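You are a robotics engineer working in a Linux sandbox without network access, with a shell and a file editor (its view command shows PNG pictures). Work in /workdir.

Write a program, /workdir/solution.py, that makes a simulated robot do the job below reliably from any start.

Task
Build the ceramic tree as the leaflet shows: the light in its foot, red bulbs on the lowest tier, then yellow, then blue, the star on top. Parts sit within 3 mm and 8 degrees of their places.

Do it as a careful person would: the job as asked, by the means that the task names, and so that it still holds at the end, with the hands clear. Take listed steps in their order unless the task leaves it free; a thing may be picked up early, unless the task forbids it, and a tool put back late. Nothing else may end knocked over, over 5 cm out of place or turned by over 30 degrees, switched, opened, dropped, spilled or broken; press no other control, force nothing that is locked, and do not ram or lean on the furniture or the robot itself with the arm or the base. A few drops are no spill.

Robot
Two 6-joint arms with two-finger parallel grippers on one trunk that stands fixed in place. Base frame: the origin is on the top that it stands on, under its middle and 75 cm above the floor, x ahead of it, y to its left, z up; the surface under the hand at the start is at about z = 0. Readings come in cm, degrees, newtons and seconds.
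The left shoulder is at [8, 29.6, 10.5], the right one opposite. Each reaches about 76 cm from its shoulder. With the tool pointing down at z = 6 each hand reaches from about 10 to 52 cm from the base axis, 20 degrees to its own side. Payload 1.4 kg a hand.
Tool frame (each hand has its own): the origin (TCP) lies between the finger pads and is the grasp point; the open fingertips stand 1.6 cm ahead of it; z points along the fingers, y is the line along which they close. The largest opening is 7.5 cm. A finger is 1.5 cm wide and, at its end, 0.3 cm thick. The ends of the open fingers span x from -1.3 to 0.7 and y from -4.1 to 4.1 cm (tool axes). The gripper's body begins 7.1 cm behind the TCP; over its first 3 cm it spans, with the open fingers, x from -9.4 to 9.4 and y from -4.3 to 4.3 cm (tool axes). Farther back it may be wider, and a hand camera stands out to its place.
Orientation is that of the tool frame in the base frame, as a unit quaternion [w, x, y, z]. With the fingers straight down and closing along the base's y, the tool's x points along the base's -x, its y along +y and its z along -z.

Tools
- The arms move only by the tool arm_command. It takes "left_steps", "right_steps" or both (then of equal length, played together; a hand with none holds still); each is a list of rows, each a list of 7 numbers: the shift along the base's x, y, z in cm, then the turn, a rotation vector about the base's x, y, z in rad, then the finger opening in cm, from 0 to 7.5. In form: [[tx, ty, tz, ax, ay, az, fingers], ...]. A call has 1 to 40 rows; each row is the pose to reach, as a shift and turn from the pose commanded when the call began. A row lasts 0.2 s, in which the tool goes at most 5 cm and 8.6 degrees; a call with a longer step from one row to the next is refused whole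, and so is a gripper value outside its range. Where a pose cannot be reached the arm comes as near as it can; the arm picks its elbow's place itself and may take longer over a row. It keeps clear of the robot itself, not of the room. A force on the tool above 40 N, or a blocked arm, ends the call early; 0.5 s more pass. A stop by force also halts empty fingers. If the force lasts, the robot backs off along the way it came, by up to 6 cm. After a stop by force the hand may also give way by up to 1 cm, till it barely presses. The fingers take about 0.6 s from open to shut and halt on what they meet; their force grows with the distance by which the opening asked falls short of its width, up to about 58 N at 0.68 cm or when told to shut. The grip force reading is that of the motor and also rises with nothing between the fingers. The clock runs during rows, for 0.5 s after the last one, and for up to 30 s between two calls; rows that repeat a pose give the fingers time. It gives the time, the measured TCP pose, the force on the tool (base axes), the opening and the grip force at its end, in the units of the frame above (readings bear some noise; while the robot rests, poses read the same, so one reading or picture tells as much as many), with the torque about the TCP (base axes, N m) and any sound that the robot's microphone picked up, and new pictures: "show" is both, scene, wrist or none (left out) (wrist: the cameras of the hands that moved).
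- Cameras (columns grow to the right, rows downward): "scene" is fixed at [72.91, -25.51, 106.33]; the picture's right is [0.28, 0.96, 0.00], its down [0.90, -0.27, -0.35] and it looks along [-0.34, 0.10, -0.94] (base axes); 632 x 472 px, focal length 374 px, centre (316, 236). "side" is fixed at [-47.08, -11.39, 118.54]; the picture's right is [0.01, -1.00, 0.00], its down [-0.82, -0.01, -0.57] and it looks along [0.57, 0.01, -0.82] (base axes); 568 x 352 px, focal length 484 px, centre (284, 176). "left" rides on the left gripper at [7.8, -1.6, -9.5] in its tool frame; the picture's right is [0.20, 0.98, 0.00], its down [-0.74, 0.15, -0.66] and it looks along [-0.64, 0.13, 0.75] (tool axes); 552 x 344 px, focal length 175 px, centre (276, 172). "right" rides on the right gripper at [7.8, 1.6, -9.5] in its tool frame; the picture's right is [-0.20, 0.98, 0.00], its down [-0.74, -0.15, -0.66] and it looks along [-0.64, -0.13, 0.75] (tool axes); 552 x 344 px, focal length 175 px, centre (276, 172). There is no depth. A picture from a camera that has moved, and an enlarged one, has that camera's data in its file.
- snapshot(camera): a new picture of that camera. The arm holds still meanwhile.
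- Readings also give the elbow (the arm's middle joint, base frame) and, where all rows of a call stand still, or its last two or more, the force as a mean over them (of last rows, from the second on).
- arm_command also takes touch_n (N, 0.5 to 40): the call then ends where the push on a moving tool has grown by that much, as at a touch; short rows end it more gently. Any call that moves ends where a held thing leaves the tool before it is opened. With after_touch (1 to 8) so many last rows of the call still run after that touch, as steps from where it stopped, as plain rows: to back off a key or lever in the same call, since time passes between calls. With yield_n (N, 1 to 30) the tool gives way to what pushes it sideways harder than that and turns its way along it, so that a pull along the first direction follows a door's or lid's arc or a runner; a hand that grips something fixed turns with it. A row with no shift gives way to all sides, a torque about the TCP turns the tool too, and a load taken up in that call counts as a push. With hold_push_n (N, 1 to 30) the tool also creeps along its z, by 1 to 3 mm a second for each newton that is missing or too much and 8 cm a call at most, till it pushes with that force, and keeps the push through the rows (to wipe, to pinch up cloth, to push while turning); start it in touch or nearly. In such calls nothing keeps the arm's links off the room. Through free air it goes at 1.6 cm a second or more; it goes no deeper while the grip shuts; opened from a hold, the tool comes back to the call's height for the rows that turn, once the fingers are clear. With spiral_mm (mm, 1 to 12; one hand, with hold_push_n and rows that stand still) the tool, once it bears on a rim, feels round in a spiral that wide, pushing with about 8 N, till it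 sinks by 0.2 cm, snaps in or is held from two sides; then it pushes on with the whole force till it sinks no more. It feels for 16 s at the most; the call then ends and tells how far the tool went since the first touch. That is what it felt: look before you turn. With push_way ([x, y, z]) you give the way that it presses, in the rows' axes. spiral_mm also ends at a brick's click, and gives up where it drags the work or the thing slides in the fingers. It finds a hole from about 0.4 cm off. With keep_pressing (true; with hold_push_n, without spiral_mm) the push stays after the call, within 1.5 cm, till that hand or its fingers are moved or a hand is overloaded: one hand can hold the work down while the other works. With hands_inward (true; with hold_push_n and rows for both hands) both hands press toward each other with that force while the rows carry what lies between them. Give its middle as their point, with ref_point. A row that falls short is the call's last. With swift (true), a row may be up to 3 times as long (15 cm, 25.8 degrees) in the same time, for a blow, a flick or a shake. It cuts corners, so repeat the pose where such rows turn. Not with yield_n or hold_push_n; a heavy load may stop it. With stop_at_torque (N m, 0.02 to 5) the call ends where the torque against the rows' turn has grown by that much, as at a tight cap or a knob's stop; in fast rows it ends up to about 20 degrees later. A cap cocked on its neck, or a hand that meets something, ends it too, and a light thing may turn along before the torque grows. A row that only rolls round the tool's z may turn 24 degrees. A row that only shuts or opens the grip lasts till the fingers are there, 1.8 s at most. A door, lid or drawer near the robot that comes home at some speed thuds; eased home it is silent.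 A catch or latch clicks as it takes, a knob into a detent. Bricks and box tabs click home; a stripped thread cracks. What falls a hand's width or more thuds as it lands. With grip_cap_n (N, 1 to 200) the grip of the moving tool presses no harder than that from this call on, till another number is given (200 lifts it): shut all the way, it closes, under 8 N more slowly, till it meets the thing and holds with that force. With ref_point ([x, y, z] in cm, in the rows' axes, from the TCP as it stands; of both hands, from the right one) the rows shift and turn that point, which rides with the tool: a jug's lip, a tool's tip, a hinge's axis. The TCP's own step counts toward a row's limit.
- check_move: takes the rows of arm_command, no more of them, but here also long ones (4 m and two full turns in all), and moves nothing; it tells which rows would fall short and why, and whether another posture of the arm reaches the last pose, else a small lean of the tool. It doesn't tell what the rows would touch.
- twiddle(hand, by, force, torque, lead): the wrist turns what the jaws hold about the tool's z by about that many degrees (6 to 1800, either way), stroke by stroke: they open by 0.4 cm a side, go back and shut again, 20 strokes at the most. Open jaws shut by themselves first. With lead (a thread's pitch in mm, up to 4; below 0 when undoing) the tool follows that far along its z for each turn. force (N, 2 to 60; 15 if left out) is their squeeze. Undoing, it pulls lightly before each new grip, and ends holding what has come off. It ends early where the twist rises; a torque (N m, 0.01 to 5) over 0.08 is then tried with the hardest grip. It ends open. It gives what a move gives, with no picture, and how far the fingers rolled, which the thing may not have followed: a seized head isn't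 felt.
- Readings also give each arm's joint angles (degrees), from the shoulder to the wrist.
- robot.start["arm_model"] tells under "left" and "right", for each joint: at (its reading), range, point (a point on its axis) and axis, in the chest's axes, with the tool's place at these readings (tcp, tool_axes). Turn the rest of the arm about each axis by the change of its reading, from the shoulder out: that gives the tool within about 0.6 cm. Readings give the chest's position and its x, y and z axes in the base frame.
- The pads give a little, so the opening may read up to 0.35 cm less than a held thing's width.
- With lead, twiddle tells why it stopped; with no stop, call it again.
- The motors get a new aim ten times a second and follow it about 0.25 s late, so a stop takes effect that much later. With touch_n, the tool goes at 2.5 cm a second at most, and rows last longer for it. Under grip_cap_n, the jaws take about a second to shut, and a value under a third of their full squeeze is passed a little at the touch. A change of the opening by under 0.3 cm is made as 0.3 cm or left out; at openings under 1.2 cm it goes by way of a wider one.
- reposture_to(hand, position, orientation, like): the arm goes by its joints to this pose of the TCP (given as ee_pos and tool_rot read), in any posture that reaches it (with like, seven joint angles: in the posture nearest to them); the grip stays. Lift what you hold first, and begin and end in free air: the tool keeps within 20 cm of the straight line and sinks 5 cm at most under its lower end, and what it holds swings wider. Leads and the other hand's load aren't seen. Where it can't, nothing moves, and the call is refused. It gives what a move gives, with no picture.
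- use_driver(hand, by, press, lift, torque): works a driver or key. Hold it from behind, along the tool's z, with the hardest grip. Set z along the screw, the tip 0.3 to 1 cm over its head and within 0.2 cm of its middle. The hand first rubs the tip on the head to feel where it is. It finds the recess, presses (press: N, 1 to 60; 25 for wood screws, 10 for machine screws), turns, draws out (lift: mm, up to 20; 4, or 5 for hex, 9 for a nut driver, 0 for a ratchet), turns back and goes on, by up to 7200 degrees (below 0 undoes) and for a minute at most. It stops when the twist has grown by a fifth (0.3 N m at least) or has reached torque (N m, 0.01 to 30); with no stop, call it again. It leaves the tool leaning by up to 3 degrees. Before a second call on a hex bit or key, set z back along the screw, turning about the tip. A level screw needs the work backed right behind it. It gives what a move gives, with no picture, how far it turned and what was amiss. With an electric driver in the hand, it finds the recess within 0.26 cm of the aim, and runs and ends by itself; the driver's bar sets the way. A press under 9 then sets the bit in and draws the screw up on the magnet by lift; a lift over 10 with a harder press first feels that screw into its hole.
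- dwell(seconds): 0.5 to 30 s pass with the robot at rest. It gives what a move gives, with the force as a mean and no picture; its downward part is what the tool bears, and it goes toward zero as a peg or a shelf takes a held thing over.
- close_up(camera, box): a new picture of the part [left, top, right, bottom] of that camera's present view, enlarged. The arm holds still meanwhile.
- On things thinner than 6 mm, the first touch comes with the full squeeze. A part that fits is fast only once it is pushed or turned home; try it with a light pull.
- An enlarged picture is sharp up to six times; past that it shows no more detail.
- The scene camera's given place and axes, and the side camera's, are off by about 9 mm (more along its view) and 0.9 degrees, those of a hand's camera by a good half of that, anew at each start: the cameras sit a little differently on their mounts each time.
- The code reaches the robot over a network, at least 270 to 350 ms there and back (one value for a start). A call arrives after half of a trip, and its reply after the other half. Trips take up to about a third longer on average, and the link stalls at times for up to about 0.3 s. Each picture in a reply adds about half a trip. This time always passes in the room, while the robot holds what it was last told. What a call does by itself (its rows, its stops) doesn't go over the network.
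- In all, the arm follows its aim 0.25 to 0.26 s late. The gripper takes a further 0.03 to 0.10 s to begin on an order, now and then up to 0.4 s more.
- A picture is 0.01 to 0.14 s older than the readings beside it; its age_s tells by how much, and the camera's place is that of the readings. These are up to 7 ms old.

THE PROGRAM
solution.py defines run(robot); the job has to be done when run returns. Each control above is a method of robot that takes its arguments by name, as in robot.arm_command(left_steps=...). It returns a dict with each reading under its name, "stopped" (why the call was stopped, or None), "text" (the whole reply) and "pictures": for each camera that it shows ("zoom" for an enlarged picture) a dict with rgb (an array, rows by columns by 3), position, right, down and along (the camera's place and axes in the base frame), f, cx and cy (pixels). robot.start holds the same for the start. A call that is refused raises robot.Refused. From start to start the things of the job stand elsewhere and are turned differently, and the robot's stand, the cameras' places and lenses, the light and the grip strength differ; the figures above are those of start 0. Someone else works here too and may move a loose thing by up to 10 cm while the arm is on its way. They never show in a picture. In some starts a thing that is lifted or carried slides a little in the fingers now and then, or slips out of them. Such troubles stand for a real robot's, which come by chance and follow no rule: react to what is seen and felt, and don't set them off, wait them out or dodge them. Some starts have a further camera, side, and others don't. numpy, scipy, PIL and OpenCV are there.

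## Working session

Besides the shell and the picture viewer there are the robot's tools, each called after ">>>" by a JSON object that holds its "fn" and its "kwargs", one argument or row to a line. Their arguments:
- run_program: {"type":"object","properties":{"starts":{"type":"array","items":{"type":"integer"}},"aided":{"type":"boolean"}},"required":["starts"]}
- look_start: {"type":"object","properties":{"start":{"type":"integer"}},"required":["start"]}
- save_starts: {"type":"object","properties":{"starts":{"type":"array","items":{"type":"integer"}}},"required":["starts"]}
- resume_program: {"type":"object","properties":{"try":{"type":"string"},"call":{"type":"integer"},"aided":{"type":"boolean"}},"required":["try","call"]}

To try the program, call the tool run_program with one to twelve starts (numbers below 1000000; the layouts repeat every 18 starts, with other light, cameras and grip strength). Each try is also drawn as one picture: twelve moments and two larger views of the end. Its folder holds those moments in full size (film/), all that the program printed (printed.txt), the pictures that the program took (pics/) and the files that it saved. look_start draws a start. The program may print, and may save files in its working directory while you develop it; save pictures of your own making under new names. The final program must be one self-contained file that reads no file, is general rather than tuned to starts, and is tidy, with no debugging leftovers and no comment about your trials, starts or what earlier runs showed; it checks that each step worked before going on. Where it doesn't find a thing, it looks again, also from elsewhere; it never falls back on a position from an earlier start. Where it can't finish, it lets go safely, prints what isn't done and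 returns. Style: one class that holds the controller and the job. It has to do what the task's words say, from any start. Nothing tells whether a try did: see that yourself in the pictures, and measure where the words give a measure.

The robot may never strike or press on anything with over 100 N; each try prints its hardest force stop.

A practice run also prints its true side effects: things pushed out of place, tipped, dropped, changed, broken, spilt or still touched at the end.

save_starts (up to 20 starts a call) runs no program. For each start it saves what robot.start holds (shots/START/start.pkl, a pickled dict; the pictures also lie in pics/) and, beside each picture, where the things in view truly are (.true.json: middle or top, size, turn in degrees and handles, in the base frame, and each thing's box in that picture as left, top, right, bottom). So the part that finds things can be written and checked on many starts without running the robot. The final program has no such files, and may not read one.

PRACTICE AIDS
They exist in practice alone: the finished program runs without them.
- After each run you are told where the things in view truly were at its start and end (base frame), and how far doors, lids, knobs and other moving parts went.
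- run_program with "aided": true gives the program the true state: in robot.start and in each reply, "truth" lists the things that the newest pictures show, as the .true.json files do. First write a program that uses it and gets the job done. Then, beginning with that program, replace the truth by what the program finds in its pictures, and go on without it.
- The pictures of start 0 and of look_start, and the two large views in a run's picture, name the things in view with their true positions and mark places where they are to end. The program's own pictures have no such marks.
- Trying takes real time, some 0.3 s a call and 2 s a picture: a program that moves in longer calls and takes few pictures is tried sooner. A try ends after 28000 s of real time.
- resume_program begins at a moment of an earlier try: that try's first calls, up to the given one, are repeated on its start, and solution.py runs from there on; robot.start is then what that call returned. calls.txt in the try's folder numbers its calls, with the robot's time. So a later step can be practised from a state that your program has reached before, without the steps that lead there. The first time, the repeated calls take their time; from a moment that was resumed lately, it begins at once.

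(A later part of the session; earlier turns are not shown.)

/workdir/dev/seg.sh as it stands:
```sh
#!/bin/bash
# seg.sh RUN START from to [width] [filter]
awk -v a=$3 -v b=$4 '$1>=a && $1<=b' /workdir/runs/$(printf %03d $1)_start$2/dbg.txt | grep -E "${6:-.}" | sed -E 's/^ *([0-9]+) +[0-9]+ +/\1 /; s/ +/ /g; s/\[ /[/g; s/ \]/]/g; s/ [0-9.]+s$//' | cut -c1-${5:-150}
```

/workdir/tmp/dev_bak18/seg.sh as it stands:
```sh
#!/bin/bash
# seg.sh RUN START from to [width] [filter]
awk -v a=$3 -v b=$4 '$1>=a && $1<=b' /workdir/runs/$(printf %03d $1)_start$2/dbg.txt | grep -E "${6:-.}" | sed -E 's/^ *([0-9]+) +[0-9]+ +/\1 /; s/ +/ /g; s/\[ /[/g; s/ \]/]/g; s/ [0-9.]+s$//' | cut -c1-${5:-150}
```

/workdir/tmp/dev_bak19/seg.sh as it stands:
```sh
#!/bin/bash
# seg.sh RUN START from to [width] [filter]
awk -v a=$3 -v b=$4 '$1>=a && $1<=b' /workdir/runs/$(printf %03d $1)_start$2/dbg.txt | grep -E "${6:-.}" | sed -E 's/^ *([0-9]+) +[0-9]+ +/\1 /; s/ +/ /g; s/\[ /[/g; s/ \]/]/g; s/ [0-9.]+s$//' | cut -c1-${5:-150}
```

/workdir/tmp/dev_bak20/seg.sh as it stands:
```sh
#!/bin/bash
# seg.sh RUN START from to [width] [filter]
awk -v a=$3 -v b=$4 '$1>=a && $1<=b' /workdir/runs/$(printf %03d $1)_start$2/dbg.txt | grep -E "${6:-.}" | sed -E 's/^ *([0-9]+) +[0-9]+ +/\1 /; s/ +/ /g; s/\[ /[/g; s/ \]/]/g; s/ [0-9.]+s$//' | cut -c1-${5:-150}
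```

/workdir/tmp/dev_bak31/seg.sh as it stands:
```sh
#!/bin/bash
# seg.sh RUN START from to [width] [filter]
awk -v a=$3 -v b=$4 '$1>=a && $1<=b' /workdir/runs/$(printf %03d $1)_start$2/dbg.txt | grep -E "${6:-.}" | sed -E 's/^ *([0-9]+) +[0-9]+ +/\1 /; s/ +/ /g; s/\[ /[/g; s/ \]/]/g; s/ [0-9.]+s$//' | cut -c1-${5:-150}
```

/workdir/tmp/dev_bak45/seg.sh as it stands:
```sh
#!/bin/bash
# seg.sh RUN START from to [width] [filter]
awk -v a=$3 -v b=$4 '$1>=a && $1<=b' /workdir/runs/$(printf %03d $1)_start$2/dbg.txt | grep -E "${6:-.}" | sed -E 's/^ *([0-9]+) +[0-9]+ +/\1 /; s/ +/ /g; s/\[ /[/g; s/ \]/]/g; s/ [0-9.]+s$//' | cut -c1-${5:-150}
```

```bash
cd /workdir; bash dev/seg.sh 45 99 400 547 175 | grep -v " pic \|alight\|REL al" | head -120
```

```text
401 slide [0. 0. -1.63] miss [-0.04 0.06 0.22] F [2. 1. 3.] w 1.08
401 REL down [-0. -0.02 0.02] tilt [-0.28 -0.24] yaw 0.3 sd [0.09 0.07 0.1] host [37.18 -26.73 12.41] ht 0.3
402 release -> 1.78 [-0. 0.02 -0.01]
403 slide [0. 0. 4.08] miss [0.13 -0.02 -0.02] F [-2. -1. -1.] w 1.78
404 REL released [0.05 -0.05 0.01] tilt [-0.92 -0.4] yaw -0.0 sd [0.1 0.04 0.15] host [37.17 -26.73 12.41] ht 0.3
404 PLAN blue bulb [14.6 -3.4 0.6] left tilt -75 cost 17.2 -> table None [33.7 4.5 0.6]
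405 route right [24.9 -46.6 40.6] [-40. -25. 75. 66. 1. 0.] miss [-0.27 0.2 0.05]
406 route left [12.4 -0.9 7.6] [-78. 6. 107. 53. -7. -28.] miss [-0.09 -0.01 0.]
408 slide [-0.06 -0.23 -4.73] miss [-0.23 0. 0.4] F [0. -0. 0.] w 2.81
410 slide [0.17 -0.13 -0.42] miss [0.04 -0.09 -0.1] F [-0. 1. -0.] w 2.81
416 grip -> 1.06 26.6
417 slide [0. 0. 6.] miss [0.21 -0.09 -0.22] F [-0. 0. -0.] w 1.03
419 route left [30.7 3.6 5.7] [-47. 19. 96. 58. -14. -65.] miss [0.07 0.05 0.2]
420 slide [-0.07 -0.05 -3.75] miss [-0.05 0.16 0.17] F [0. 0. -0.] w 1.03
422 slide [0. -0. -1.1] miss [-0.08 0.01 0.47] F [-1. 1. 6.] w 1.03
422 REL down [-0.11 0.19 -0.03] tilt [-0.4 0.08] yaw -0.2 sd [0.15 0.48 0.41] host [0. 0. 0.] ht 0.0
423 release -> 1.85 [-0.04 0.17 0.04]
424 slide [0. -0. 4.08] miss [0.01 0.1 -0.21] F [1. 0. -1.] w 1.85
425 REL released [0.01 0.03 -0.01] tilt [-0.04 0.55] yaw 0.0 sd [0.12 0.14 0.25] host [0. 0. 0.] ht 0.0
425 PLAN blue bulb [33.7 4.5 0.6] right tilt -68 cost 6.2 -> small tier 2 [36.8 -31.4 13.1]
426 route left [30.6 34.3 40.8] [10. -26. 75. 65. -0. -0.] miss [-0.19 -0.11 0.25]
427 route right [30.9 3.3 7.9] [55. 25. 85. 53. 14. 38.] miss [0.19 -0.38 0.21]
429 slide [-0.24 0.42 -5.1] miss [-0.09 0.02 0.07] F [-0. -1. 0.] w 2.78
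435 grip -> 1.08 18.5
436 slide [-0. -0. 6.] miss [0.04 -0.38 -0.86] F [1. -1. -1.] w 1.08
439 route right [36.3 -32.4 21.4] [-37. 2. 115. 70. -67. 83.] miss [0.11 0.13 0.21]
442 MISHAP advance RuntimeError the right hand does not see its work
442 PLAN blue bulb [36.9 -31.4 18.4] right tilt 99 cost 2.9 -> small tier 2 [36.8 -31.5 13.1]
443 route right [36. -32.4 21.1] [-38. 3. 115. 72. -68. 80.] miss [-0.1 0.2 -0.09]
446 MISHAP advance RuntimeError the right hand does not see its work
446 PLAN blue bulb [36.6 -31.2 18.1] right tilt 99 cost 12.9 -> table None [32.9 5.6 0.6]
448 route right [31. 2.7 5.9] [52. 24. 91. 45. -3. -7.] miss [-0.37 -0.21 0.09]
449 slide [0.37 0.21 -3.64] miss [0.04 0.14 0.16] F [-0. 0. 1.] w 1.08
451 slide [0. -0. -1.14] miss [0.1 -0.02 0.49] F [-0. -1. 5.] w 1.08
451 REL down [0.13 0.12 0.01] tilt [-0.71 -0.06] yaw -0.2 sd [0.17 0.19 0.18] host [0. 0. 0.] ht 0.0
452 release -> 1.78 [-0.13 0.08 0.05]
453 slide [-0. -0. 4.08] miss [-0.13 -0.06 -0.76] F [-0. 1. -2.] w 1.78
454 REL released [-0.01 0.06 0.04] tilt [-0.41 0.1] yaw 0.0 sd [0.13 0.12 0.2] host [0. 0. 0.] ht 0.0
454 PLAN blue bulb [32.9 5.6 0.6] right tilt -75 cost 8.6 -> small tier 2 [36.8 -31.5 13.1]
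455 route right [31.3 2.7 7.9] [52. 28. 79. 57. -2. -7.] miss [0.03 -0.05 0.25]
457 slide [-0.16 0.13 -5.1] miss [-0.06 0.22 0.3] F [-0. 0. 1.] w 2.76
461 grip -> 1.06 26.5
462 slide [0. 0. 6.] miss [-0.12 -0.1 -0.63] F [-1. -1. -1.] w 1.06
465 route right [36.2 -32.4 21.7] [-38. 5. 116. 73. -73. 75.] miss [0.03 0.16 0.25]
468 MISHAP advance RuntimeError the right hand does not see its work
468 PLAN blue bulb [36.8 -31.6 18.5] right tilt 99 cost 12.9 -> table None [32.9 5.6 0.6]
470 route right [31.4 2.2 6.] [52. 29. 82. 55. -2. -8.] miss [0.17 -0.49 0.23]
471 slide [-0.17 0.49 -3.78] miss [-0.09 0.16 -0.09] F [-0. -0. 1.] w 1.08
473 slide [0. -0. -0.86] miss [-0.03 0.07 0.52] F [-0. -0. 6.] w 1.08
473 REL down [-0.15 0.22 0.02] tilt [0.05 -0.35] yaw 0.3 sd [0.18 0.18 0.15] host [0. 0. 0.] ht 0.0
474 release -> 1.78 [0.19 -0.06 0.03]
475 slide [0. -0. 4.08] miss [-0.14 -0.03 -0.51] F [-1. 0. -0.] w 1.78
476 REL released [0.01 0.09 0.04] tilt [-0.27 -0.39] yaw -0.0 sd [0.13 0.12 0.18] host [0. 0. 0.] ht 0.0
476 PLAN blue bulb [32.9 5.6 0.7] right tilt -68 cost 9.7 -> small tier 2 [36.8 -31.6 13.1]
477 route right [31.4 2.8 7.7] [52. 23. 89. 47. -3. -8.] miss [0.09 -0.04 -0.04]
479 slide [0.02 0.01 -4.75] miss [-0.09 0.04 0.47] F [-0. -0. 0.] w 2.76
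481 slide [0.05 0.04 -0.47] miss [0. -0.14 -0.2] F [-1. 0. 0.] w 2.76
485 grip -> 1.08 16.8
486 slide [0. 0. 6.] miss [-0.16 -0.19 -0.55] F [0. -0. -1.] w 1.08
489 route right [36.1 -32.4 21.4] [-37. 2. 114. 73. -65. 81.] miss [-0.04 0.2 0.19]
492 MISHAP advance RuntimeError the right hand does not see its work
492 PLAN blue bulb [36.7 -31.4 18.4] right tilt 99 cost 13.0 -> table None [32.9 5.6 0.6]
494 route right [31.3 2.7 5.7] [52. 23. 93. 42. -3. -7.] miss [-0.01 -0.19 -0.06]
495 slide [0.01 0.19 -3.49] miss [0.03 0.03 -0.06] F [-1. 1. 1.] w 1.06
497 slide [0. 0. -0.87] miss [0.03 0.11 0.71] F [-0. -0. 4.] w 1.06
497 REL down [0.02 0.13 0.22] tilt [-0.55 -0.47] yaw -0.1 sd [0.18 0.17 0.15] host [0. 0. 0.] ht 0.0
498 release -> 1.85 [0.04 -0.11 -0.16]
499 slide [0. 0. 4.08] miss [-0.16 -0.24 -0.49] F [-1. 0. -1.] w 1.85
500 REL released [0.1 0.1 0.04] tilt [-0.11 -0.21] yaw -0.0 sd [0.13 0.11 0.19] host [0. 0. 0.] ht 0.0
500 PLAN blue bulb [32.9 5.5 0.7] right tilt -52 cost 12.7 -> small tier 2 [36.8 -31.6 13.1]
501 route right [31.6 3.2 7.8] [51. 12. 107. 25. -6. -7.] miss [0.16 0.17 0.11]
503 slide [-0.05 -0.17 -4.89] miss [0. -0.13 0.38] F [1. 1. 1.] w 2.76
509 grip -> 1.06 19.7
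510 slide [0. -0. 6.] miss [-0.07 -0.1 -0.43] F [0. -1. -1.] w 1.06
513 route right [36.3 -32. 21.1] [-34. -1. 108. 74. -51. 90.] miss [0.09 0.47 0.17]
516 MISHAP advance RuntimeError the right hand does not see its work
516 PLAN blue bulb [36.8 -31.1 18.3] right tilt 99 cost 13.5 -> table None [32.9 5.6 0.6]
518 route right [31.5 2.7 5.8] [51. 12. 111. 20. -6. -7.] miss [0.01 -0.43 0.23]
519 slide [-0.01 0.43 -3.78] miss [-0. 0.21 0.13] F [1. -0. 1.] w 1.06
521 slide [0. 0. -1.] miss [0.27 0.32 0.58] F [-0. -0. 4.] w 1.06
521 REL down [0.29 0.58 0.15] tilt [-0.81 -0.28] yaw 0.0 sd [0.19 0.18 0.16] host [0. 0. 0.] ht 0.0
522 release -> 1.75 [0.15 0.03 0.09]
523 slide [0. 0. 4.08] miss [-0. 0.08 -0.57] F [1. -0. -0.] w 1.75
524 REL released [0.22 0.48 0.06] tilt [1.13 0.04] yaw -0.0 sd [0.12 0.11 0.2] host [0. 0. 0.] ht 0.0
524 PLAN blue bulb [32.9 5.6 0.7] right tilt -45 cost 13.7 -> small tier 2 [36.7 -31.7 13.1]
525 route right [31.5 3.2 7.8] [51. 8. 115. 15. -6. -6.] miss [0.01 0.02 0.01]
527 slide [0.09 -0.12 -4.67] miss [0.06 0.03 0.41] F [-0. 0. 1.] w 2.76
529 slide [0.03 -0.09 -0.54] miss [-0.07 0.02 0.22] F [-0. 0. 0.] w 2.76
535 grip -> 1.01 26.2
536 TEXT stopped in row 3 (right hand): the held thing left the tool; the commanded pose is now the measured one
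536 MISHAP advance RuntimeError the right arm was stopped: stopped in row 3 (right hand): the held thing left the tool; the commanded pose is now the measured one
537 release -> 3.0 [0.05 -0.04 -0.05]
538 slide [-0. -0. 4.] miss [-0.05 -0.02 -0.38] F [1. -1. -1.] w 3.0
538 SEARCH blue bulb
539 MAKEWAY?
540 route right [25. -47.2 41.] [-40. -25. 74. 65. 0. -0.] miss [-0.06 -0.01 0.45]
541 route left [37.6 10.3 11.] [-35. 17. 88. 65. -22. -64.] miss [0.02 0.25 -0.04]
542 MISHAP advance LookupError no blue bulb can be brought to its place
542 MAKEWAY?
543 route left [37.3 9.5 11.] [-37. 17. 88. 65. -22. -65.] miss [0.13 -0.1 0.03]
544 MISHAP advance LookupError no blue bulb can be brought to its place
544 MAKEWAY?
545 route left [37.3 9.5 11.1] [-37. 17. 88. 65. -22. -65.] miss [0.1 -0.09 0.04]
546 MISHAP advance LookupError no blue bulb can be brought to its place
547 route left [30.6 34.3 40.9] [10. -25. 75. 65. -0. 0.] miss [-0.09 0.1 0.31]
547 leaflet [54.21 -8.62 0.03] yaw 44 tilt 0.2 seen 0 sd [0.89 0.52 0.93]
547 foot [36.8 -27.15 -0.03] yaw 43 tilt 0.1 seen 41 sd [0.78 0.14 0.12]
547 star [20.15 -2.11 0.71] yaw 44 tilt 0.4 seen 24 sd [0.6 0.06 0.09]
547 board [20.12 -2.09 0.06] yaw -45 tilt 0.2 seen 58 sd [0.26 0.09 0.06]
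547 tip [42.88 -5.18 0.01] yaw 7 tilt 0.0 seen 64 sd [0.32 0.08 0.08]
547 blue bulb [38.78 12.01 0.59] yaw 122 tilt 91.0 seen 0 sd [4.96 0.11 0.2]
547 left [-0.36 0.67 -0.78 -1. -0.08 -0.4] sd [0.33 0.41 0.37 0.4 0.33 0.31] base [0.04 0.15 0. -0.09 -0.23 -0.36] cam [-0.32 -0.49 0.04 -0.09 -0.01 0.43]
547 right [-0.23 0.56 -0.7 -0.25 0.09 -0.75] sd [0.29 0.18 0.19 0.22 0.17 0.25] base [0.07 0.37 0. -0.28 -0.63 -0.19] cam [-0.15 0.26 -0.07 -0.01 0.53 -0.03]
547 END robot time 1290 clock 926
```

```bash
cd /workdir; bash dev/seg.sh 45 99 436 446 250 | head -30; python3 dev/ov.py 45:99 3 520 437 440 441 442 514 516
```

```text
436 slide [-0. -0. 6.] miss [0.04 -0.38 -0.86] F [1. -1. -1.] w 1.08
437 pic right f699 blue:0.96/1 tip:0.92/2
439 route right [36.3 -32.4 21.4] [-37. 2. 115. 70. -67. 83.] miss [0.11 0.13 0.21]
440 pic right f412 small:0.78/1 !blue:0.56/0 !blue:0.56/0 !blue:0.43/6 !large:0.40/0 !medium:0.45/0 tip:0.77/6 red:0.93/0 blue:0.91/1 blue:0.89/1 blue:1.00/0 yellow:1.00/0 yellow:0.90/1 board:1.00/3
441 pic right f174 small:0.74/0 tip:0.66/0 star:0.77/0 board:0.78/0
442 pic right f174 small:0.68/0 tip:0.66/0 star:0.73/0 board:0.75/0
442 MISHAP advance RuntimeError the right hand does not see its work
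442 PLAN blue bulb [36.9 -31.4 18.4] right tilt 99 cost 2.9 -> small tier 2 [36.8 -31.5 13.1]
443 route right [36. -32.4 21.1] [-38. 3. 115. 72. -68. 80.] miss [-0.1 0.2 -0.09]
444 pic right f412 small:0.82/2 !blue:0.56/0 !blue:0.56/0 !blue:0.44/2 !large:0.50/0 !medium:0.57/0 tip:0.84/2 red:1.00/0 blue:0.91/1 blue:1.00/0 blue:1.00/0 yellow:1.00/1 board:1.00/4
445 pic right f174 small:0.73/0 !medium:0.40/0 tip:0.74/0 star:0.73/1 board:0.73/0
446 pic right f174 !medium:0.40/0 small:0.76/0 tip:0.71/0 star:0.77/1 board:0.72/0
446 MISHAP advance RuntimeError the right hand does not see its work
446 PLAN blue bulb [36.6 -31.2 18.1] right tilt 99 cost 12.9 -> table None [32.9 5.6 0.6]
```

View /workdir/tmp/m.png

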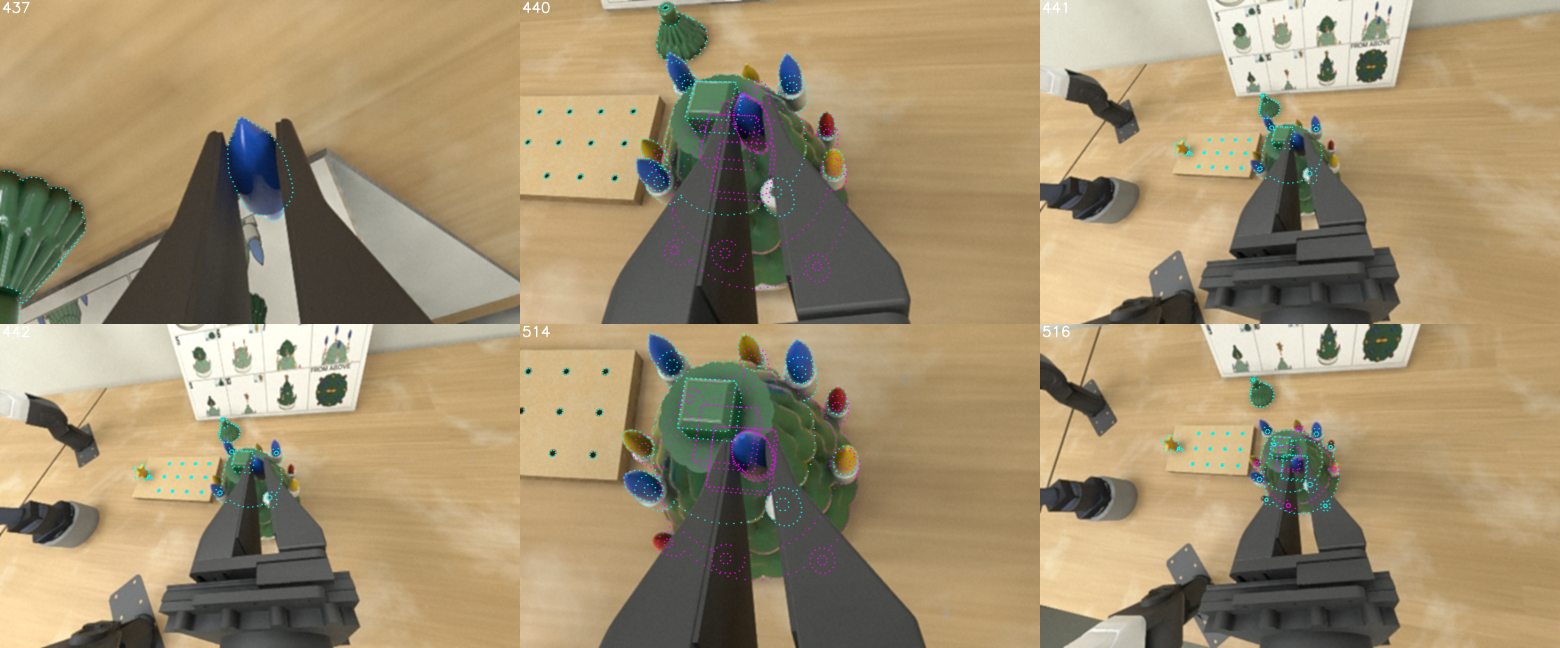

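```bash
cd /workdir; cat dev/p4_vision.py
```

```text
    # ------------------------------------------------------------ seeing

    def scene(self, frame=None, without=()):
        """All that may hide something, as (pose, solids) in a body's frame."""
        back = inverse(self.world(frame))
        scene = [(self.world(body), body.solids) for body in self.things + self.arms if body not in without]
        scene += [pair for arm in self.arms for pair in zip(arm.frames, LIMBS)] + [(np.eye(4), STAND)]
        return [(back @ pose, solids) for pose, solids in scene]

    def snap(self, camera, centre, zoom):
        if zoom < 1.1:
            return self.robot.snapshot(camera=camera.name)['pictures'][camera.name]
        size = np.array(camera.picture['rgb'].shape[1::-1])
        half = size / zoom / 2
        centre = np.clip(centre, half, size - half)
        corners = [int(value) for value in np.r_[centre - half, centre + half].round()]
        return self.robot.close_up(camera=camera.name, box=corners)['pictures']['zoom']

    def shoot(self, camera, centre=None, zoom=1.0):
        """A new picture, enlarged about a pixel of the camera's whole view; a swaying arm is waited for."""
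        arm, picture = camera.parent, self.snap(camera, centre, zoom)
        if arm:
            for _ in range(3):
                sway = twist_of(inverse(shift(*arm.offset) @ arm.told @ camera.given) @ picture_pose(picture))
                if length(sway[:3]) < 0.35 * DEG and length(sway[3:]) < 0.25:
                    break
                self.read(arm, self.robot.dwell(seconds=0.6))
                picture = self.snap(camera, centre, zoom)
            self.read_picture(arm, picture)
        return SimpleNamespace(camera=camera, picture=picture, planes={})

    def in_sight(self, view, points, border=0.0, without=()):
        """Which points of the world show in a picture, at least border cm from its edge."""
        local = apply(inverse(self.world(view.camera)), points)
        room = border * view.picture['f'] / np.maximum(local[:, 2:], 1.0)
        free = cast(np.zeros(3), local, self.scene(view.camera, without))[0] > length(local)
        return free & (local[:, 2] > 1) & in_frame(view.picture, project(view.picture, local), room)

    def stray(self, view, thing):
        """How far a thing may lie to the side of the line of sight on which it is expected, in cm."""
        pose, _, spread = self.relation(view.camera, thing)
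        ray = pose[:3, 3] @ pose[:3, :3] / length(pose[:3, 3])
        return np.sqrt(max(np.trace(spread[3:, 3:]) - ray @ spread[3:, 3:] @ ray, 0))

    def sights(self, view, body):
        """What a fit of a body needs: its expected pose with rates and covariance, its solids and the scene."""
        expected, rates, spread = self.relation(view.camera, body)
        distance = length(expected[:3, 3])
        ray = expected[:3, 3] @ expected[:3, :3] / distance
        size = view.picture['f'] / distance * (3.0 if body in self.arms else max(body.model.radius, 2.0))
        warp, blur = (np.hypot(0.003, 0.5 / size), 0.012) if view.camera.parent else (0.05, 0.1)
        spread = spread + spread_of(1.5 * warp / DEG, 0.25, blur, blur)
        spread[3:, 3:] += (warp * distance) ** 2 * np.outer(ray, ray)
        sharp = view.picture['f'] / distance > 15
        solids = [piece for piece in body.solids if sharp or piece.paint != 'crease']
        return SimpleNamespace(expected=expected, rates=rates, spread=spread, solids=solids,
                               scene=self.scene(view.camera, [body]))

    def settle(self, view, body, sights, pose, enough=0.62):
        """Fits a body from a pose near the true one and lets the filter learn from it.

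        True where the picture bears it out, False where it speaks against it, None where it can't tell.
        """
        fit = fit_outline(view.picture, pose, sights.expected, sights.spread, sights.solids, sights.scene)
        if fit is None:
            return None
        change = twist_of(inverse(sights.expected) @ fit.pose)
        if fit.share < 0.3 or change @ np.linalg.solve(sights.spread, change) > 40:
            return False
        if fit.share < enough:
            return None
        self.absorb(sights.rates, sights.spread, change, fit.information)
        return True

    def locate(self, view, body, enough=0.62):
        """Looks for a known body within its uncertainty; the answer is that of settle."""
        sights, kind = self.sights(view, body), body.kind if body in self.things else 'hand'
        spread, turns = sights.spread, [0.0]
        if spread[2, 2] > (9 * DEG) ** 2 and kind not in ('foot', 'hand'):
            turns = np.arange(-45, 45, 11.25) * DEG
            turns = turns[(turns ** 2 < 7 * spread[2, 2]) & (abs(turns) <= body.model.period / 2 + DEG)]
            spread = spread - np.outer(spread[2], spread[2]) * (1 - (4 * DEG) ** 2 / spread[2, 2]) / spread[2, 2]
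        tries = [(*sweep_outline(view.picture, sights.expected @ turn(2, angle), spread, sights.solids,
                                 sights.scene, view.planes), angle) for angle in turns]
        pose, _, angle = max(tries, key=lambda found: found[1] - 0.01 * abs(found[2]))
        if angle:
            self.nudge(self.root(body), angle * np.eye(6)[2])
            sights = self.sights(view, body)
        found = self.settle(view, body, sights, pose, enough)
        if angle and not found:
            self.nudge(self.root(body), -angle * np.eye(6)[2])
        if found and kind == 'foot' and view.camera.parent:
            self.read_square(view, body, sights.scene)
        if found is not False and kind.endswith('bulb') and self.world(body)[2, 2] < 0.5:
            self.read_ends(view, body, pose, sights.scene)
        return found

    def read_ends(self, view, bulb, pose, scene):
        """Takes a lying bulb to point the other way where that fits better; from afar its ends look alike."""
        flip, spread, shares = shift(z=bulb.model.height) @ turn(0, np.pi), spread_of(2, 0.1, 0.1, 0.2), []
        for guess in (pose, pose @ flip):
            found, _ = sweep_outline(view.picture, guess, spread, bulb.solids, scene, view.planes)
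            fit = fit_outline(view.picture, found, guess, spread, bulb.solids, scene)
            shares.append(fit.share if fit else np.nan)
        if shares[1] > max(0.8, shares[0] + 0.12):
            self.nudge(bulb, twist_of(flip))
            self.loosen(bulb, self.resting_spread(bulb, 0.2, 3) if bulb.parent is None else spread)

    def read_square(self, view, foot, scene):
        """Learns how the foot is turned, which only its spigot shows."""
        angle = square_turn(view.picture, self.relation(view.camera, foot)[0], scene)
        if angle is not None:
            if abs(angle) > 5 * DEG:
                self.loosen(foot, spread_of(0, 30, 0, 0))
            self.measure(view.camera, foot, angle * np.eye(6)[2], spread_of(90, 1.3, ANYWHERE, ANYWHERE))

    def follow_up(self, view, thing):
        """Locates a thing that matters now, allowing that it may have been shifted or have slid.

        A tier's wavy outline meets fewer edges; that is let pass where the tier is as expected.
        """
        root = self.root(thing)
        if root.parent:
            looser = [slack(root.model, 8 * size, 0.3 * size) for size in (1, 2.5)]
        else:
            looser = [self.resting_spread(root, 0.6, 2 if self.guests(root) else 12)]
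        lenient = [(0, 0.45)] if thing.model.colour == 'green' else []
        for extra, enough in [(0, 0.62), *((extra, 0.62) for extra in looser), *lenient]:
            before = self.spread.copy()
            self.loosen(root, extra)
            if self.locate(view, thing, enough):
                return True
            self.spread = before
        return False

    def study(self, view, targets=()):
        """Updates all that a picture shows, big things first; tells whether the targets were found."""
        found, back = [], inverse(self.world(view.camera))
        for thing in sorted(self.things, key=lambda thing: (thing not in targets, -thing.model.bulk)):
            if thing in targets:
                found.append(self.follow_up(view, thing))
                thing.sightings += bool(found[-1])
            elif thing in self.things and thing.kind != 'leaflet':
                self.review(view, thing, apply(back @ self.world(thing), [Z * thing.model.height / 2])[0])
        self.discover(view)
        return all(found)

    def review(self, view, thing, middle):
        """Updates a bystander, or drops it where it plainly isn't any more."""
        size = thing.model.radius * view.picture['f'] / max(middle[2], 1.0)
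        if middle[2] < 3 or size < 4 or not in_frame(view.picture, project(view.picture, middle), -size):
            return
        doubt = self.stray(view, thing)
        if doubt > 0.5 + thing.model.bulk:
            return
        found = self.locate(view, thing)
        thing.sightings += bool(found)
        if found is False and thing.parent is None and not self.guests(thing):
            axis = apply(self.world(thing), np.outer((0.2, 0.6, 1.0), Z) * thing.model.height)
            if self.in_sight(view, axis, thing.model.radius + doubt, [thing]).all():
                self.forget(thing)

    @staticmethod
    def resting_spread(thing, across, yaw=12):
        """The doubt about a thing that rests somewhere, free to have moved across the table."""
        upright, leaning = thing.pose[2, 2] > 0.9, thing.pose[2, 3] > 0.3
        yaw = 0.1 if upright and not thing.model.period else yaw
        tilt = 5 if leaning else 0.15 if thing.model.radius > 1 else 1
        carry = adjoint(inverse(thing.pose) @ shift(*thing.pose[:3, 3]))
        return carry @ spread_of(tilt, yaw, across, 0.12 if leaning else 0.02) @ carry.T

    def on_table(self, points, margin=0.0):
        """Which points lie before the wall and within an arm's length."""
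        near = self.reaches(points[:, :2]).min(0) < 85
        sheet = self.one('leaflet')
        if sheet is None:
            return near
        depth = apply(inverse(sheet.pose), points)[:, 0]
        return near & (depth < WALL - margin) & (depth > WALL - TABLE_DEPTH + margin)

    def discover(self, view):
        """Takes the coloured patches that nothing known accounts for as new things."""
        for colour, mask in colour_masks(view.picture['rgb'] * view.camera.gains).items():
            hulls = [hull for hull in blobs(mask) if in_frame(view.picture, hull, 2).all()]
            for hull in hulls:
                eye = self.world(view.camera)
                pixels = (hull[::1 + len(hull) // 8] * 2 + middle_of(hull)) / 3
                rays = unproject(view.picture, pixels) @ eye[:3, :3].T
                if (rays[:, 2] > -0.15 * length(rays)).any():
                    continue
                ground = eye[:3, 3] - rays * eye[2, 3] / rays[:, 2:]
                if not self.on_table(ground).any():
                    continue
                depth, paint = cast(eye[:3, 3], rays, self.scene(without=[self.one('board')]))
                if np.mean(depth < length(ground - eye[:3, 3])) < 0.3:
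                    self.recognise(view, colour, hull)
        if self.one('board') is None and self.one('star'):
            self.find_board(view, self.one('star'))

    def guesses(self, view, colour, hull):
        """The kinds and poses whose outline is most like a patch, as (likeness, kind, pose)."""
        eye, board = self.world(view.camera), self.one('board')
        ray = eye[:3, :3] @ unproject(view.picture, middle_of(hull))
        guesses = []
        for kind, part in MODELS.items():
            for rest in part.rests if part.colour == colour else ():
                middle = apply(rest, part.tinted).mean(0)
                pose = shift(*(eye[:3, 3] + ray * (middle[2] - eye[2, 3]) / ray[2] - middle)) @ rest
                if board and kind != 'star' and gaps(pose[None, :3, 3], np.zeros(1), board.pose, board.solids[:1], 1) <= 0.01:
                    rise = BOARD_TOP - (PEG if part.depth == PEG and rest[2, 2] > 0.9 else 0)
                    pose = shift(*(ray * rise / ray[2])) @ pose
                shadow = hull_of(project(view.picture, apply(inverse(eye) @ pose, part.tinted)))
                offset = unproject(view.picture, middle_of(shadow)) @ eye[:3, :3].T
                height = pose[2, 3] - rest[2, 3] + middle[2] - eye[2, 3]
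                pose = shift(*(ray / ray[2] - offset / offset[2]) * height) @ pose
                guesses.append((likeness(hull, shadow), kind, pose))
        guesses.sort(key=lambda guess: -guess[0])
        return [guess for guess in guesses[:6] if guess[0] > max(0.5, guesses[0][0] - 0.15)]

    def recognise(self, view, colour, hull):
        back, scene, best = inverse(self.world(view.camera)), self.scene(view.camera), None
        for overlap, kind, pose in self.guesses(view, colour, hull):
            probe = SimpleNamespace(pose=pose, model=MODELS[kind])
            solids = [piece for piece in probe.model.solids if piece.paint != 'crease']
            found, score = sweep_outline(view.picture, back @ pose, self.resting_spread(probe, 0.2), solids, scene,
                                         view.planes)
            score += overlap + 0.05 * pose[2, 2]
            if best is None or score > best[0]:
                best = score, kind, probe, found
        if best is None or len(self.things) > SLOTS - 14:
            return
        _, kind, probe, found = best
        for other in self.things:
            apart = length(self.world(other)[:3, 3] - probe.pose[:3, 3])
            if other.kind == kind and apart < 1.0 + 3 * self.stray(view, other):
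                return
        thing = self.add_thing(kind, probe.pose, self.resting_spread(probe, ANYWHERE))
        sights = self.sights(view, thing)
        sights.solids = [piece for piece in sights.solids if piece.paint != 'crease']
        if not self.settle(view, thing, sights, found):
            return self.forget(thing)
        self.places.append(thing.pose[:2, 3])
        if kind == 'foot':
            self.loosen(thing, spread_of(0, 30, 0, 0))

    def find_leaflet(self, view):
        """Tries each green patch as each of the leaflet's drawings, with the sheet turned every way."""
        eye, sheet = self.world(view.camera), MODELS['leaflet']
        masks = colour_masks(view.picture['rgb'] * view.camera.gains)
        rays = [eye[:3, :3] @ unproject(view.picture, middle_of(hull)) for hull in blobs(masks['green'])]
        poses = [shift(*(eye[:3, 3] + ray * (mark[2] - eye[2, 3]) / ray[2])) @ turn(2, np.arange(-120, 120, 3) * DEG)
                 @ shift(*-mark) for ray in rays if ray[2] < -0.1 for mark in sheet.green]
        poses = np.concatenate(poses + [shift(2 * TABLE_DEPTH)[None]])
        poses = poses[inverse(poses)[:, 0, 3] < -10]

        def share(mask, marks):
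            pixels = project(view.picture, apply(inverse(eye) @ poses, marks))
            return (np.sqrt(sample(cv2.blur(np.float32(mask), (3, 3)), pixels)) * in_frame(view.picture, pixels)).mean(1)

        pale = cv2.erode(np.uint8(masks['white'] | masks['green']), np.ones((3, 3)))
        score = (share(masks['green'], sheet.green) * share(masks['white'], sheet.white)
                 * (1 - share(pale, sheet.neither)) ** 0.5)
        best = poses[score.argmax()]
        rivals = (length(poses[:, :3, 3] - best[:3, 3]) > 6) | (abs(wrap(yaw_of(poses) - yaw_of(best))) > 15 * DEG)
        if score.max() > max(0.33, 1.4 * score[rivals].max(initial=0)):
            found, _ = sweep_outline(view.picture, inverse(eye) @ best, spread_of(1.5, 3, 1.5, 0.7), sheet.solids,
                                     self.scene(view.camera), view.planes)
            thing = self.add_thing('leaflet', best, spread_of(1.5, 12, ANYWHERE, 0.7))
            self.settle(view, thing, self.sights(view, thing), found)

    def find_board(self, view, star):
        """Seeks the pattern of holes that lies around the star."""
        board, best = MODELS['board'], (0.3, None)
        if star.parent or star.pose[2, 2] < 0.9:
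            return
        back, scene = inverse(self.world(view.camera)), self.scene(view.camera)
        for angle in np.arange(-1, 2) * 10 * DEG:
            for side in (-QUARTER, QUARTER):
                pose = shift(*star.pose[:2, 3]) @ turn(2, yaw_of(star.pose) + side + angle)
                found, score = sweep_outline(view.picture, back @ pose, spread_of(0.1, 3, 0.2, 0.05), board.solids,
                                             scene, view.planes)
                if score > best[0]:
                    best = score, found, pose
        if best[1] is not None:
            thing = self.add_thing('board', best[2], spread_of(0.1, 12, ANYWHERE, 0.05))
            if not self.settle(view, thing, self.sights(view, thing), best[1]):
                return self.forget(thing)
            for other in [other for other in self.things if other.kind.endswith('bulb') and other.parent is None]:
                if gaps(other.pose[None, :3, 3], np.zeros(1), thing.pose, board.solids[:1], 2) < 1:
                    self.forget(other)

    def survey(self):
        """Pictures of the fixed cameras that cover the table, tile by tile."""
        for camera in [camera for camera in self.cameras if camera.parent is None]:
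            local = apply(inverse(camera.pose), GROUND[self.on_table(GROUND)])
            pixels = project(camera.picture, local)
            left = in_frame(camera.picture, pixels, 2) & (local[:, 2] > 0)
            zoom = np.clip(9 * np.median(local[:, 2]) / camera.picture['f'], 1.2, 4)
            half = np.array(camera.picture['rgb'].shape[1::-1]) / zoom / 2
            covers = (abs(pixels[:, None] - pixels) < 0.8 * half).all(-1)
            while left.sum() > 8:
                best = covers[:, left].sum(1).argmax()
                left &= ~covers[best]
                yield self.shoot(camera, pixels[best], zoom)

    def look(self, arm, targets, points=None, margin=1.0):
        """Studies a picture of the hand's camera, enlarged to hold some points (or the whole view)."""
        camera, centre, zoom = arm.camera, None, 1.0
        if points is not None:
            local = apply(inverse(self.world(camera)), points)
            pixels = project(camera.picture, local)
            room = margin * camera.picture['f'] / np.maximum(local[:, 2:], 3)
            low, high = (pixels - room).min(0), (pixels + room).max(0)
            centre, zoom = (low + high) / 2, min(4.0, *(camera.picture['rgb'].shape[1::-1] / (high - low)))
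        return self.study(self.shoot(camera, centre, zoom), targets)
```

```bash
cd /workdir; sed -n '/^def white_balance/,$p' dev/p1_geom.py; grep -n "^def \|^# ---" dev/p1_geom.py | tr '\n' ' '; sed -n '1,99p' dev/p2_things.py
```

```text
19:# ---------------------------------------------------------------- rigid motions 21:def shift(x=0.0, y=0.0, z=0.0): 29:def turn(axis, angle): 39:def inverse(pose): 46:def apply(pose, points): 51:def motion(twist): 58:def twist_of(pose): 62:def adjoint(pose): 69:def length(vectors): 73:def wrap(angle, period=2 * np.pi): 77:def yaw_of(pose): 81:def attitude(heading, tilt): 86:# ---------------------------------------------------------------- arm kinematics 96:def links(base, joints): 108:def tool_pose(base, joints): 112:def solve_joints(base, pose): 134:def give(base, joints, weight): 142:def joint_margin(joints): 146:def spaced(base, path, step, angle): 165:# ---------------------------------------------------------------- convex solids 167:def solid(corners, paint=None, blur=0.02, axis=None): 179:def lathe(profile, paint=None, blur=0.02, at=(0.0, 0.0), sides=28): 187:def disc(radius, z, paint, blur=0.02, **shape): 191:def box(xs, ys, zs, paint=None, blur=0.02): 195:def rod(start, end, radius): 201:def cast(eye, rays, scene): 220:# ---------------------------------------------------------------- outlines in pictures 230:def project(picture, points): 235:def unproject(picture, pixels): 240:def in_frame(picture, pixels, border=0.0): 245:def sample(image, pixels): 251:def outline(picture, pose, solids, scene): 287:def find_edges(image, edge, reach): 305:def edge_rates(picture, pose, edge, directions=None): 315:def sweep_outline(picture, pose, spread, solids, scene, planes): 355:def fit_outline(picture, pose, expected, spread, solids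, scene): 

def square_turn(picture, pose, scene):
    """By how much the foot's square spigot is turned from a pose; None where the picture doesn't tell.

    For each turn the faint slopes of brightness are summed along the top, the base and the corner of each side.
    """
    scale, yaws = picture['f'] / length(pose[:3, 3]), np.arange(240) * 1.5 * DEG
    if scale < 7:
        return None
    edges = np.linspace([(2.2, -1.9, 5.52), (2.28, -2, 4), (2.23, 2.23, 4.1)],
                        [(2.2, 1.9, 5.52), (2.28, 2, 4), (2.23, 2.23, 5.3)], 17, axis=1)
    points = apply(pose @ turn(2, yaws), edges.reshape(-1, 3)).reshape(-1, 3)
    pixels = project(picture, points).reshape(len(yaws), 3, -1, 2)
    shown = in_frame(picture, pixels, 3) & (cast(np.zeros(3), points, scene)[0] > length(points)).reshape(-1, 3, 17)
    facing = turn(2, yaws)[:, :3, 0] @ inverse(pose)[:3, 3] > 2.28
    shown[:, 1:] &= np.c_[facing, facing | np.roll(facing, -60)][..., None]
    spans = pixels[:, :, -1:] - pixels[:, :, :1]
    along = spans / length(spans)[..., None]
    across = along[..., ::-1] * (1, -1)
    shade = cv2.GaussianBlur(np.log(np.float32(picture['rgb']).sum(2) + 30), (0, 0), max(0.6, 0.035 * scale))
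    slopes = np.stack(np.gradient(shade)[::-1], -1) * max(1, scale / 20)
    slopes, best = np.float32(slopes / (length(slopes)[..., None] + 0.03)), 0
    for offset in np.linspace(-0.12, 0.12, 7) * scale:
        met = sample(slopes, (pixels + offset * across).reshape(-1, 17, 2)).reshape(pixels.shape) * shown[..., None]
        best = np.maximum(best, abs((met * across).sum(-1).mean(-1)) - abs((met * along).sum(-1)).mean(-1))
    score = (best ** 2 * length(spans)[..., 0] / scale).reshape(4, -1, 3).sum((0, 2))
    angle = yaws[score.argmax()]
    rivals = abs(wrap(yaws[:len(score)] - angle, QUARTER)) > 12.5 * DEG
    return wrap(angle, QUARTER) if score.max() > max(1, 2 * score[rivals].max()) else None


def colour_masks(rgb):
    """Where each of the parts' colours shows."""
    red, green, blue = cv2.split(cv2.GaussianBlur(rgb.astype(np.float32), (0, 0), 0.7))
    return {'green': (green > 1.06 * red + 2) & (green > blue),
            'white': (blue > 0.78 * red) & (blue > 100) & (red > 0.95 * green),
            'yellow': (blue < 0.45 * green) & (green > 0.62 * red) & (red > 80),
            'red': (red > 1.75 * green) & (red > 75),
            'blue': (blue > 1.25 * red + 4) & (blue > 1.1 * green + 4)}


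def white_balance(rgb):
    """Gains that give the table's wood its usual colour."""
    pixels = rgb.reshape(-1, 3)[::7].astype(float)
    wood = pixels[(pixels[:, 0] > 1.12 * pixels[:, 1]) & (pixels[:, 0] > 1.5 * pixels[:, 2]) & (pixels[:, 0] > 80)]
    return (190, 158, 111) / np.median(wood, 0) if len(wood) > 500 else np.ones(3)


def blobs(mask):
    """The convex outlines of a mask's patches, largest first."""
    closed = cv2.morphologyEx(mask.astype(np.uint8), cv2.MORPH_CLOSE, np.ones((3, 3)))
    _, labels, stats, _ = cv2.connectedComponentsWithStats(closed)
    for label in 1 + np.argsort(-stats[1:, 4])[:40]:
        left, top, width, height, area = stats[label]
        if area >= 14:
            inside = np.argwhere(labels[top:top + height, left:left + width] == label)[:, ::-1] + (left, top)
            yield hull_of((hull_of(inside)[:, None] + [(0, 0.5), (1, 0.5), (0.5, 0), (0.5, 1)]).reshape(-1, 2))


def hull_of(pixels):
    return cv2.convexHull(np.float32(pixels))[:, 0]


def middle_of(hull):
    moments = cv2.moments(hull)
    return np.float32([moments['m10'], moments['m01']]) / max(moments['m00'], 1e-9)


def likeness(first, second):
    """The overlap of two convex outlines laid middle on middle, from 0 to 1."""
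    common = cv2.intersectConvexConvex(first - middle_of(first), second - middle_of(second))[0]
    return common / (cv2.contourArea(first) + cv2.contourArea(second) - common)


# ---------------------------------------------------------------- the things

SPIGOT, SOCKET_TOP, PEG, BOARD_TOP = 1.6, 1.76, 1.07, 1.7
WALL, TABLE_DEPTH = 21.0, 80.0
GAPE = 1.6
QUARTER = np.pi / 2
TURNS = np.arange(24) * np.pi / 12
LYING = shift(z=0.6) @ turn(1, QUARTER) @ shift(z=-1.8)


def model(solids, colour=None, **traits):
    """A kind of thing.  Traits of a part: the height of the fingertips on it (grip), its width
    and the force there, how deep it goes into its seat, the turn after which it looks the same
    (period), and how many such turns have to be tried till it fits (keys).  Its bulk is the size
    of the marks by which it is known in a picture."""
    corners = np.vstack([piece.corners for piece in solids])
    tinted = [piece.corners for piece in solids if piece.paint in (colour, 'crease' if colour == 'green' else 'grey')]
    traits = {'weight': 0.0, 'period': 0, 'keys': 1, 'parting': GAPE, 'pegged': False, 'seats': {},
              'rests': shift()[None], **traits}
    radius = length(corners[:, :2]).max()
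    return SimpleNamespace(solids=solids, corners=corners, colour=colour, tinted=np.vstack(tinted) if colour else None,
                           height=corners[:, 2].max(), radius=radius, bulk=radius if colour else 0.3, **traits)
```

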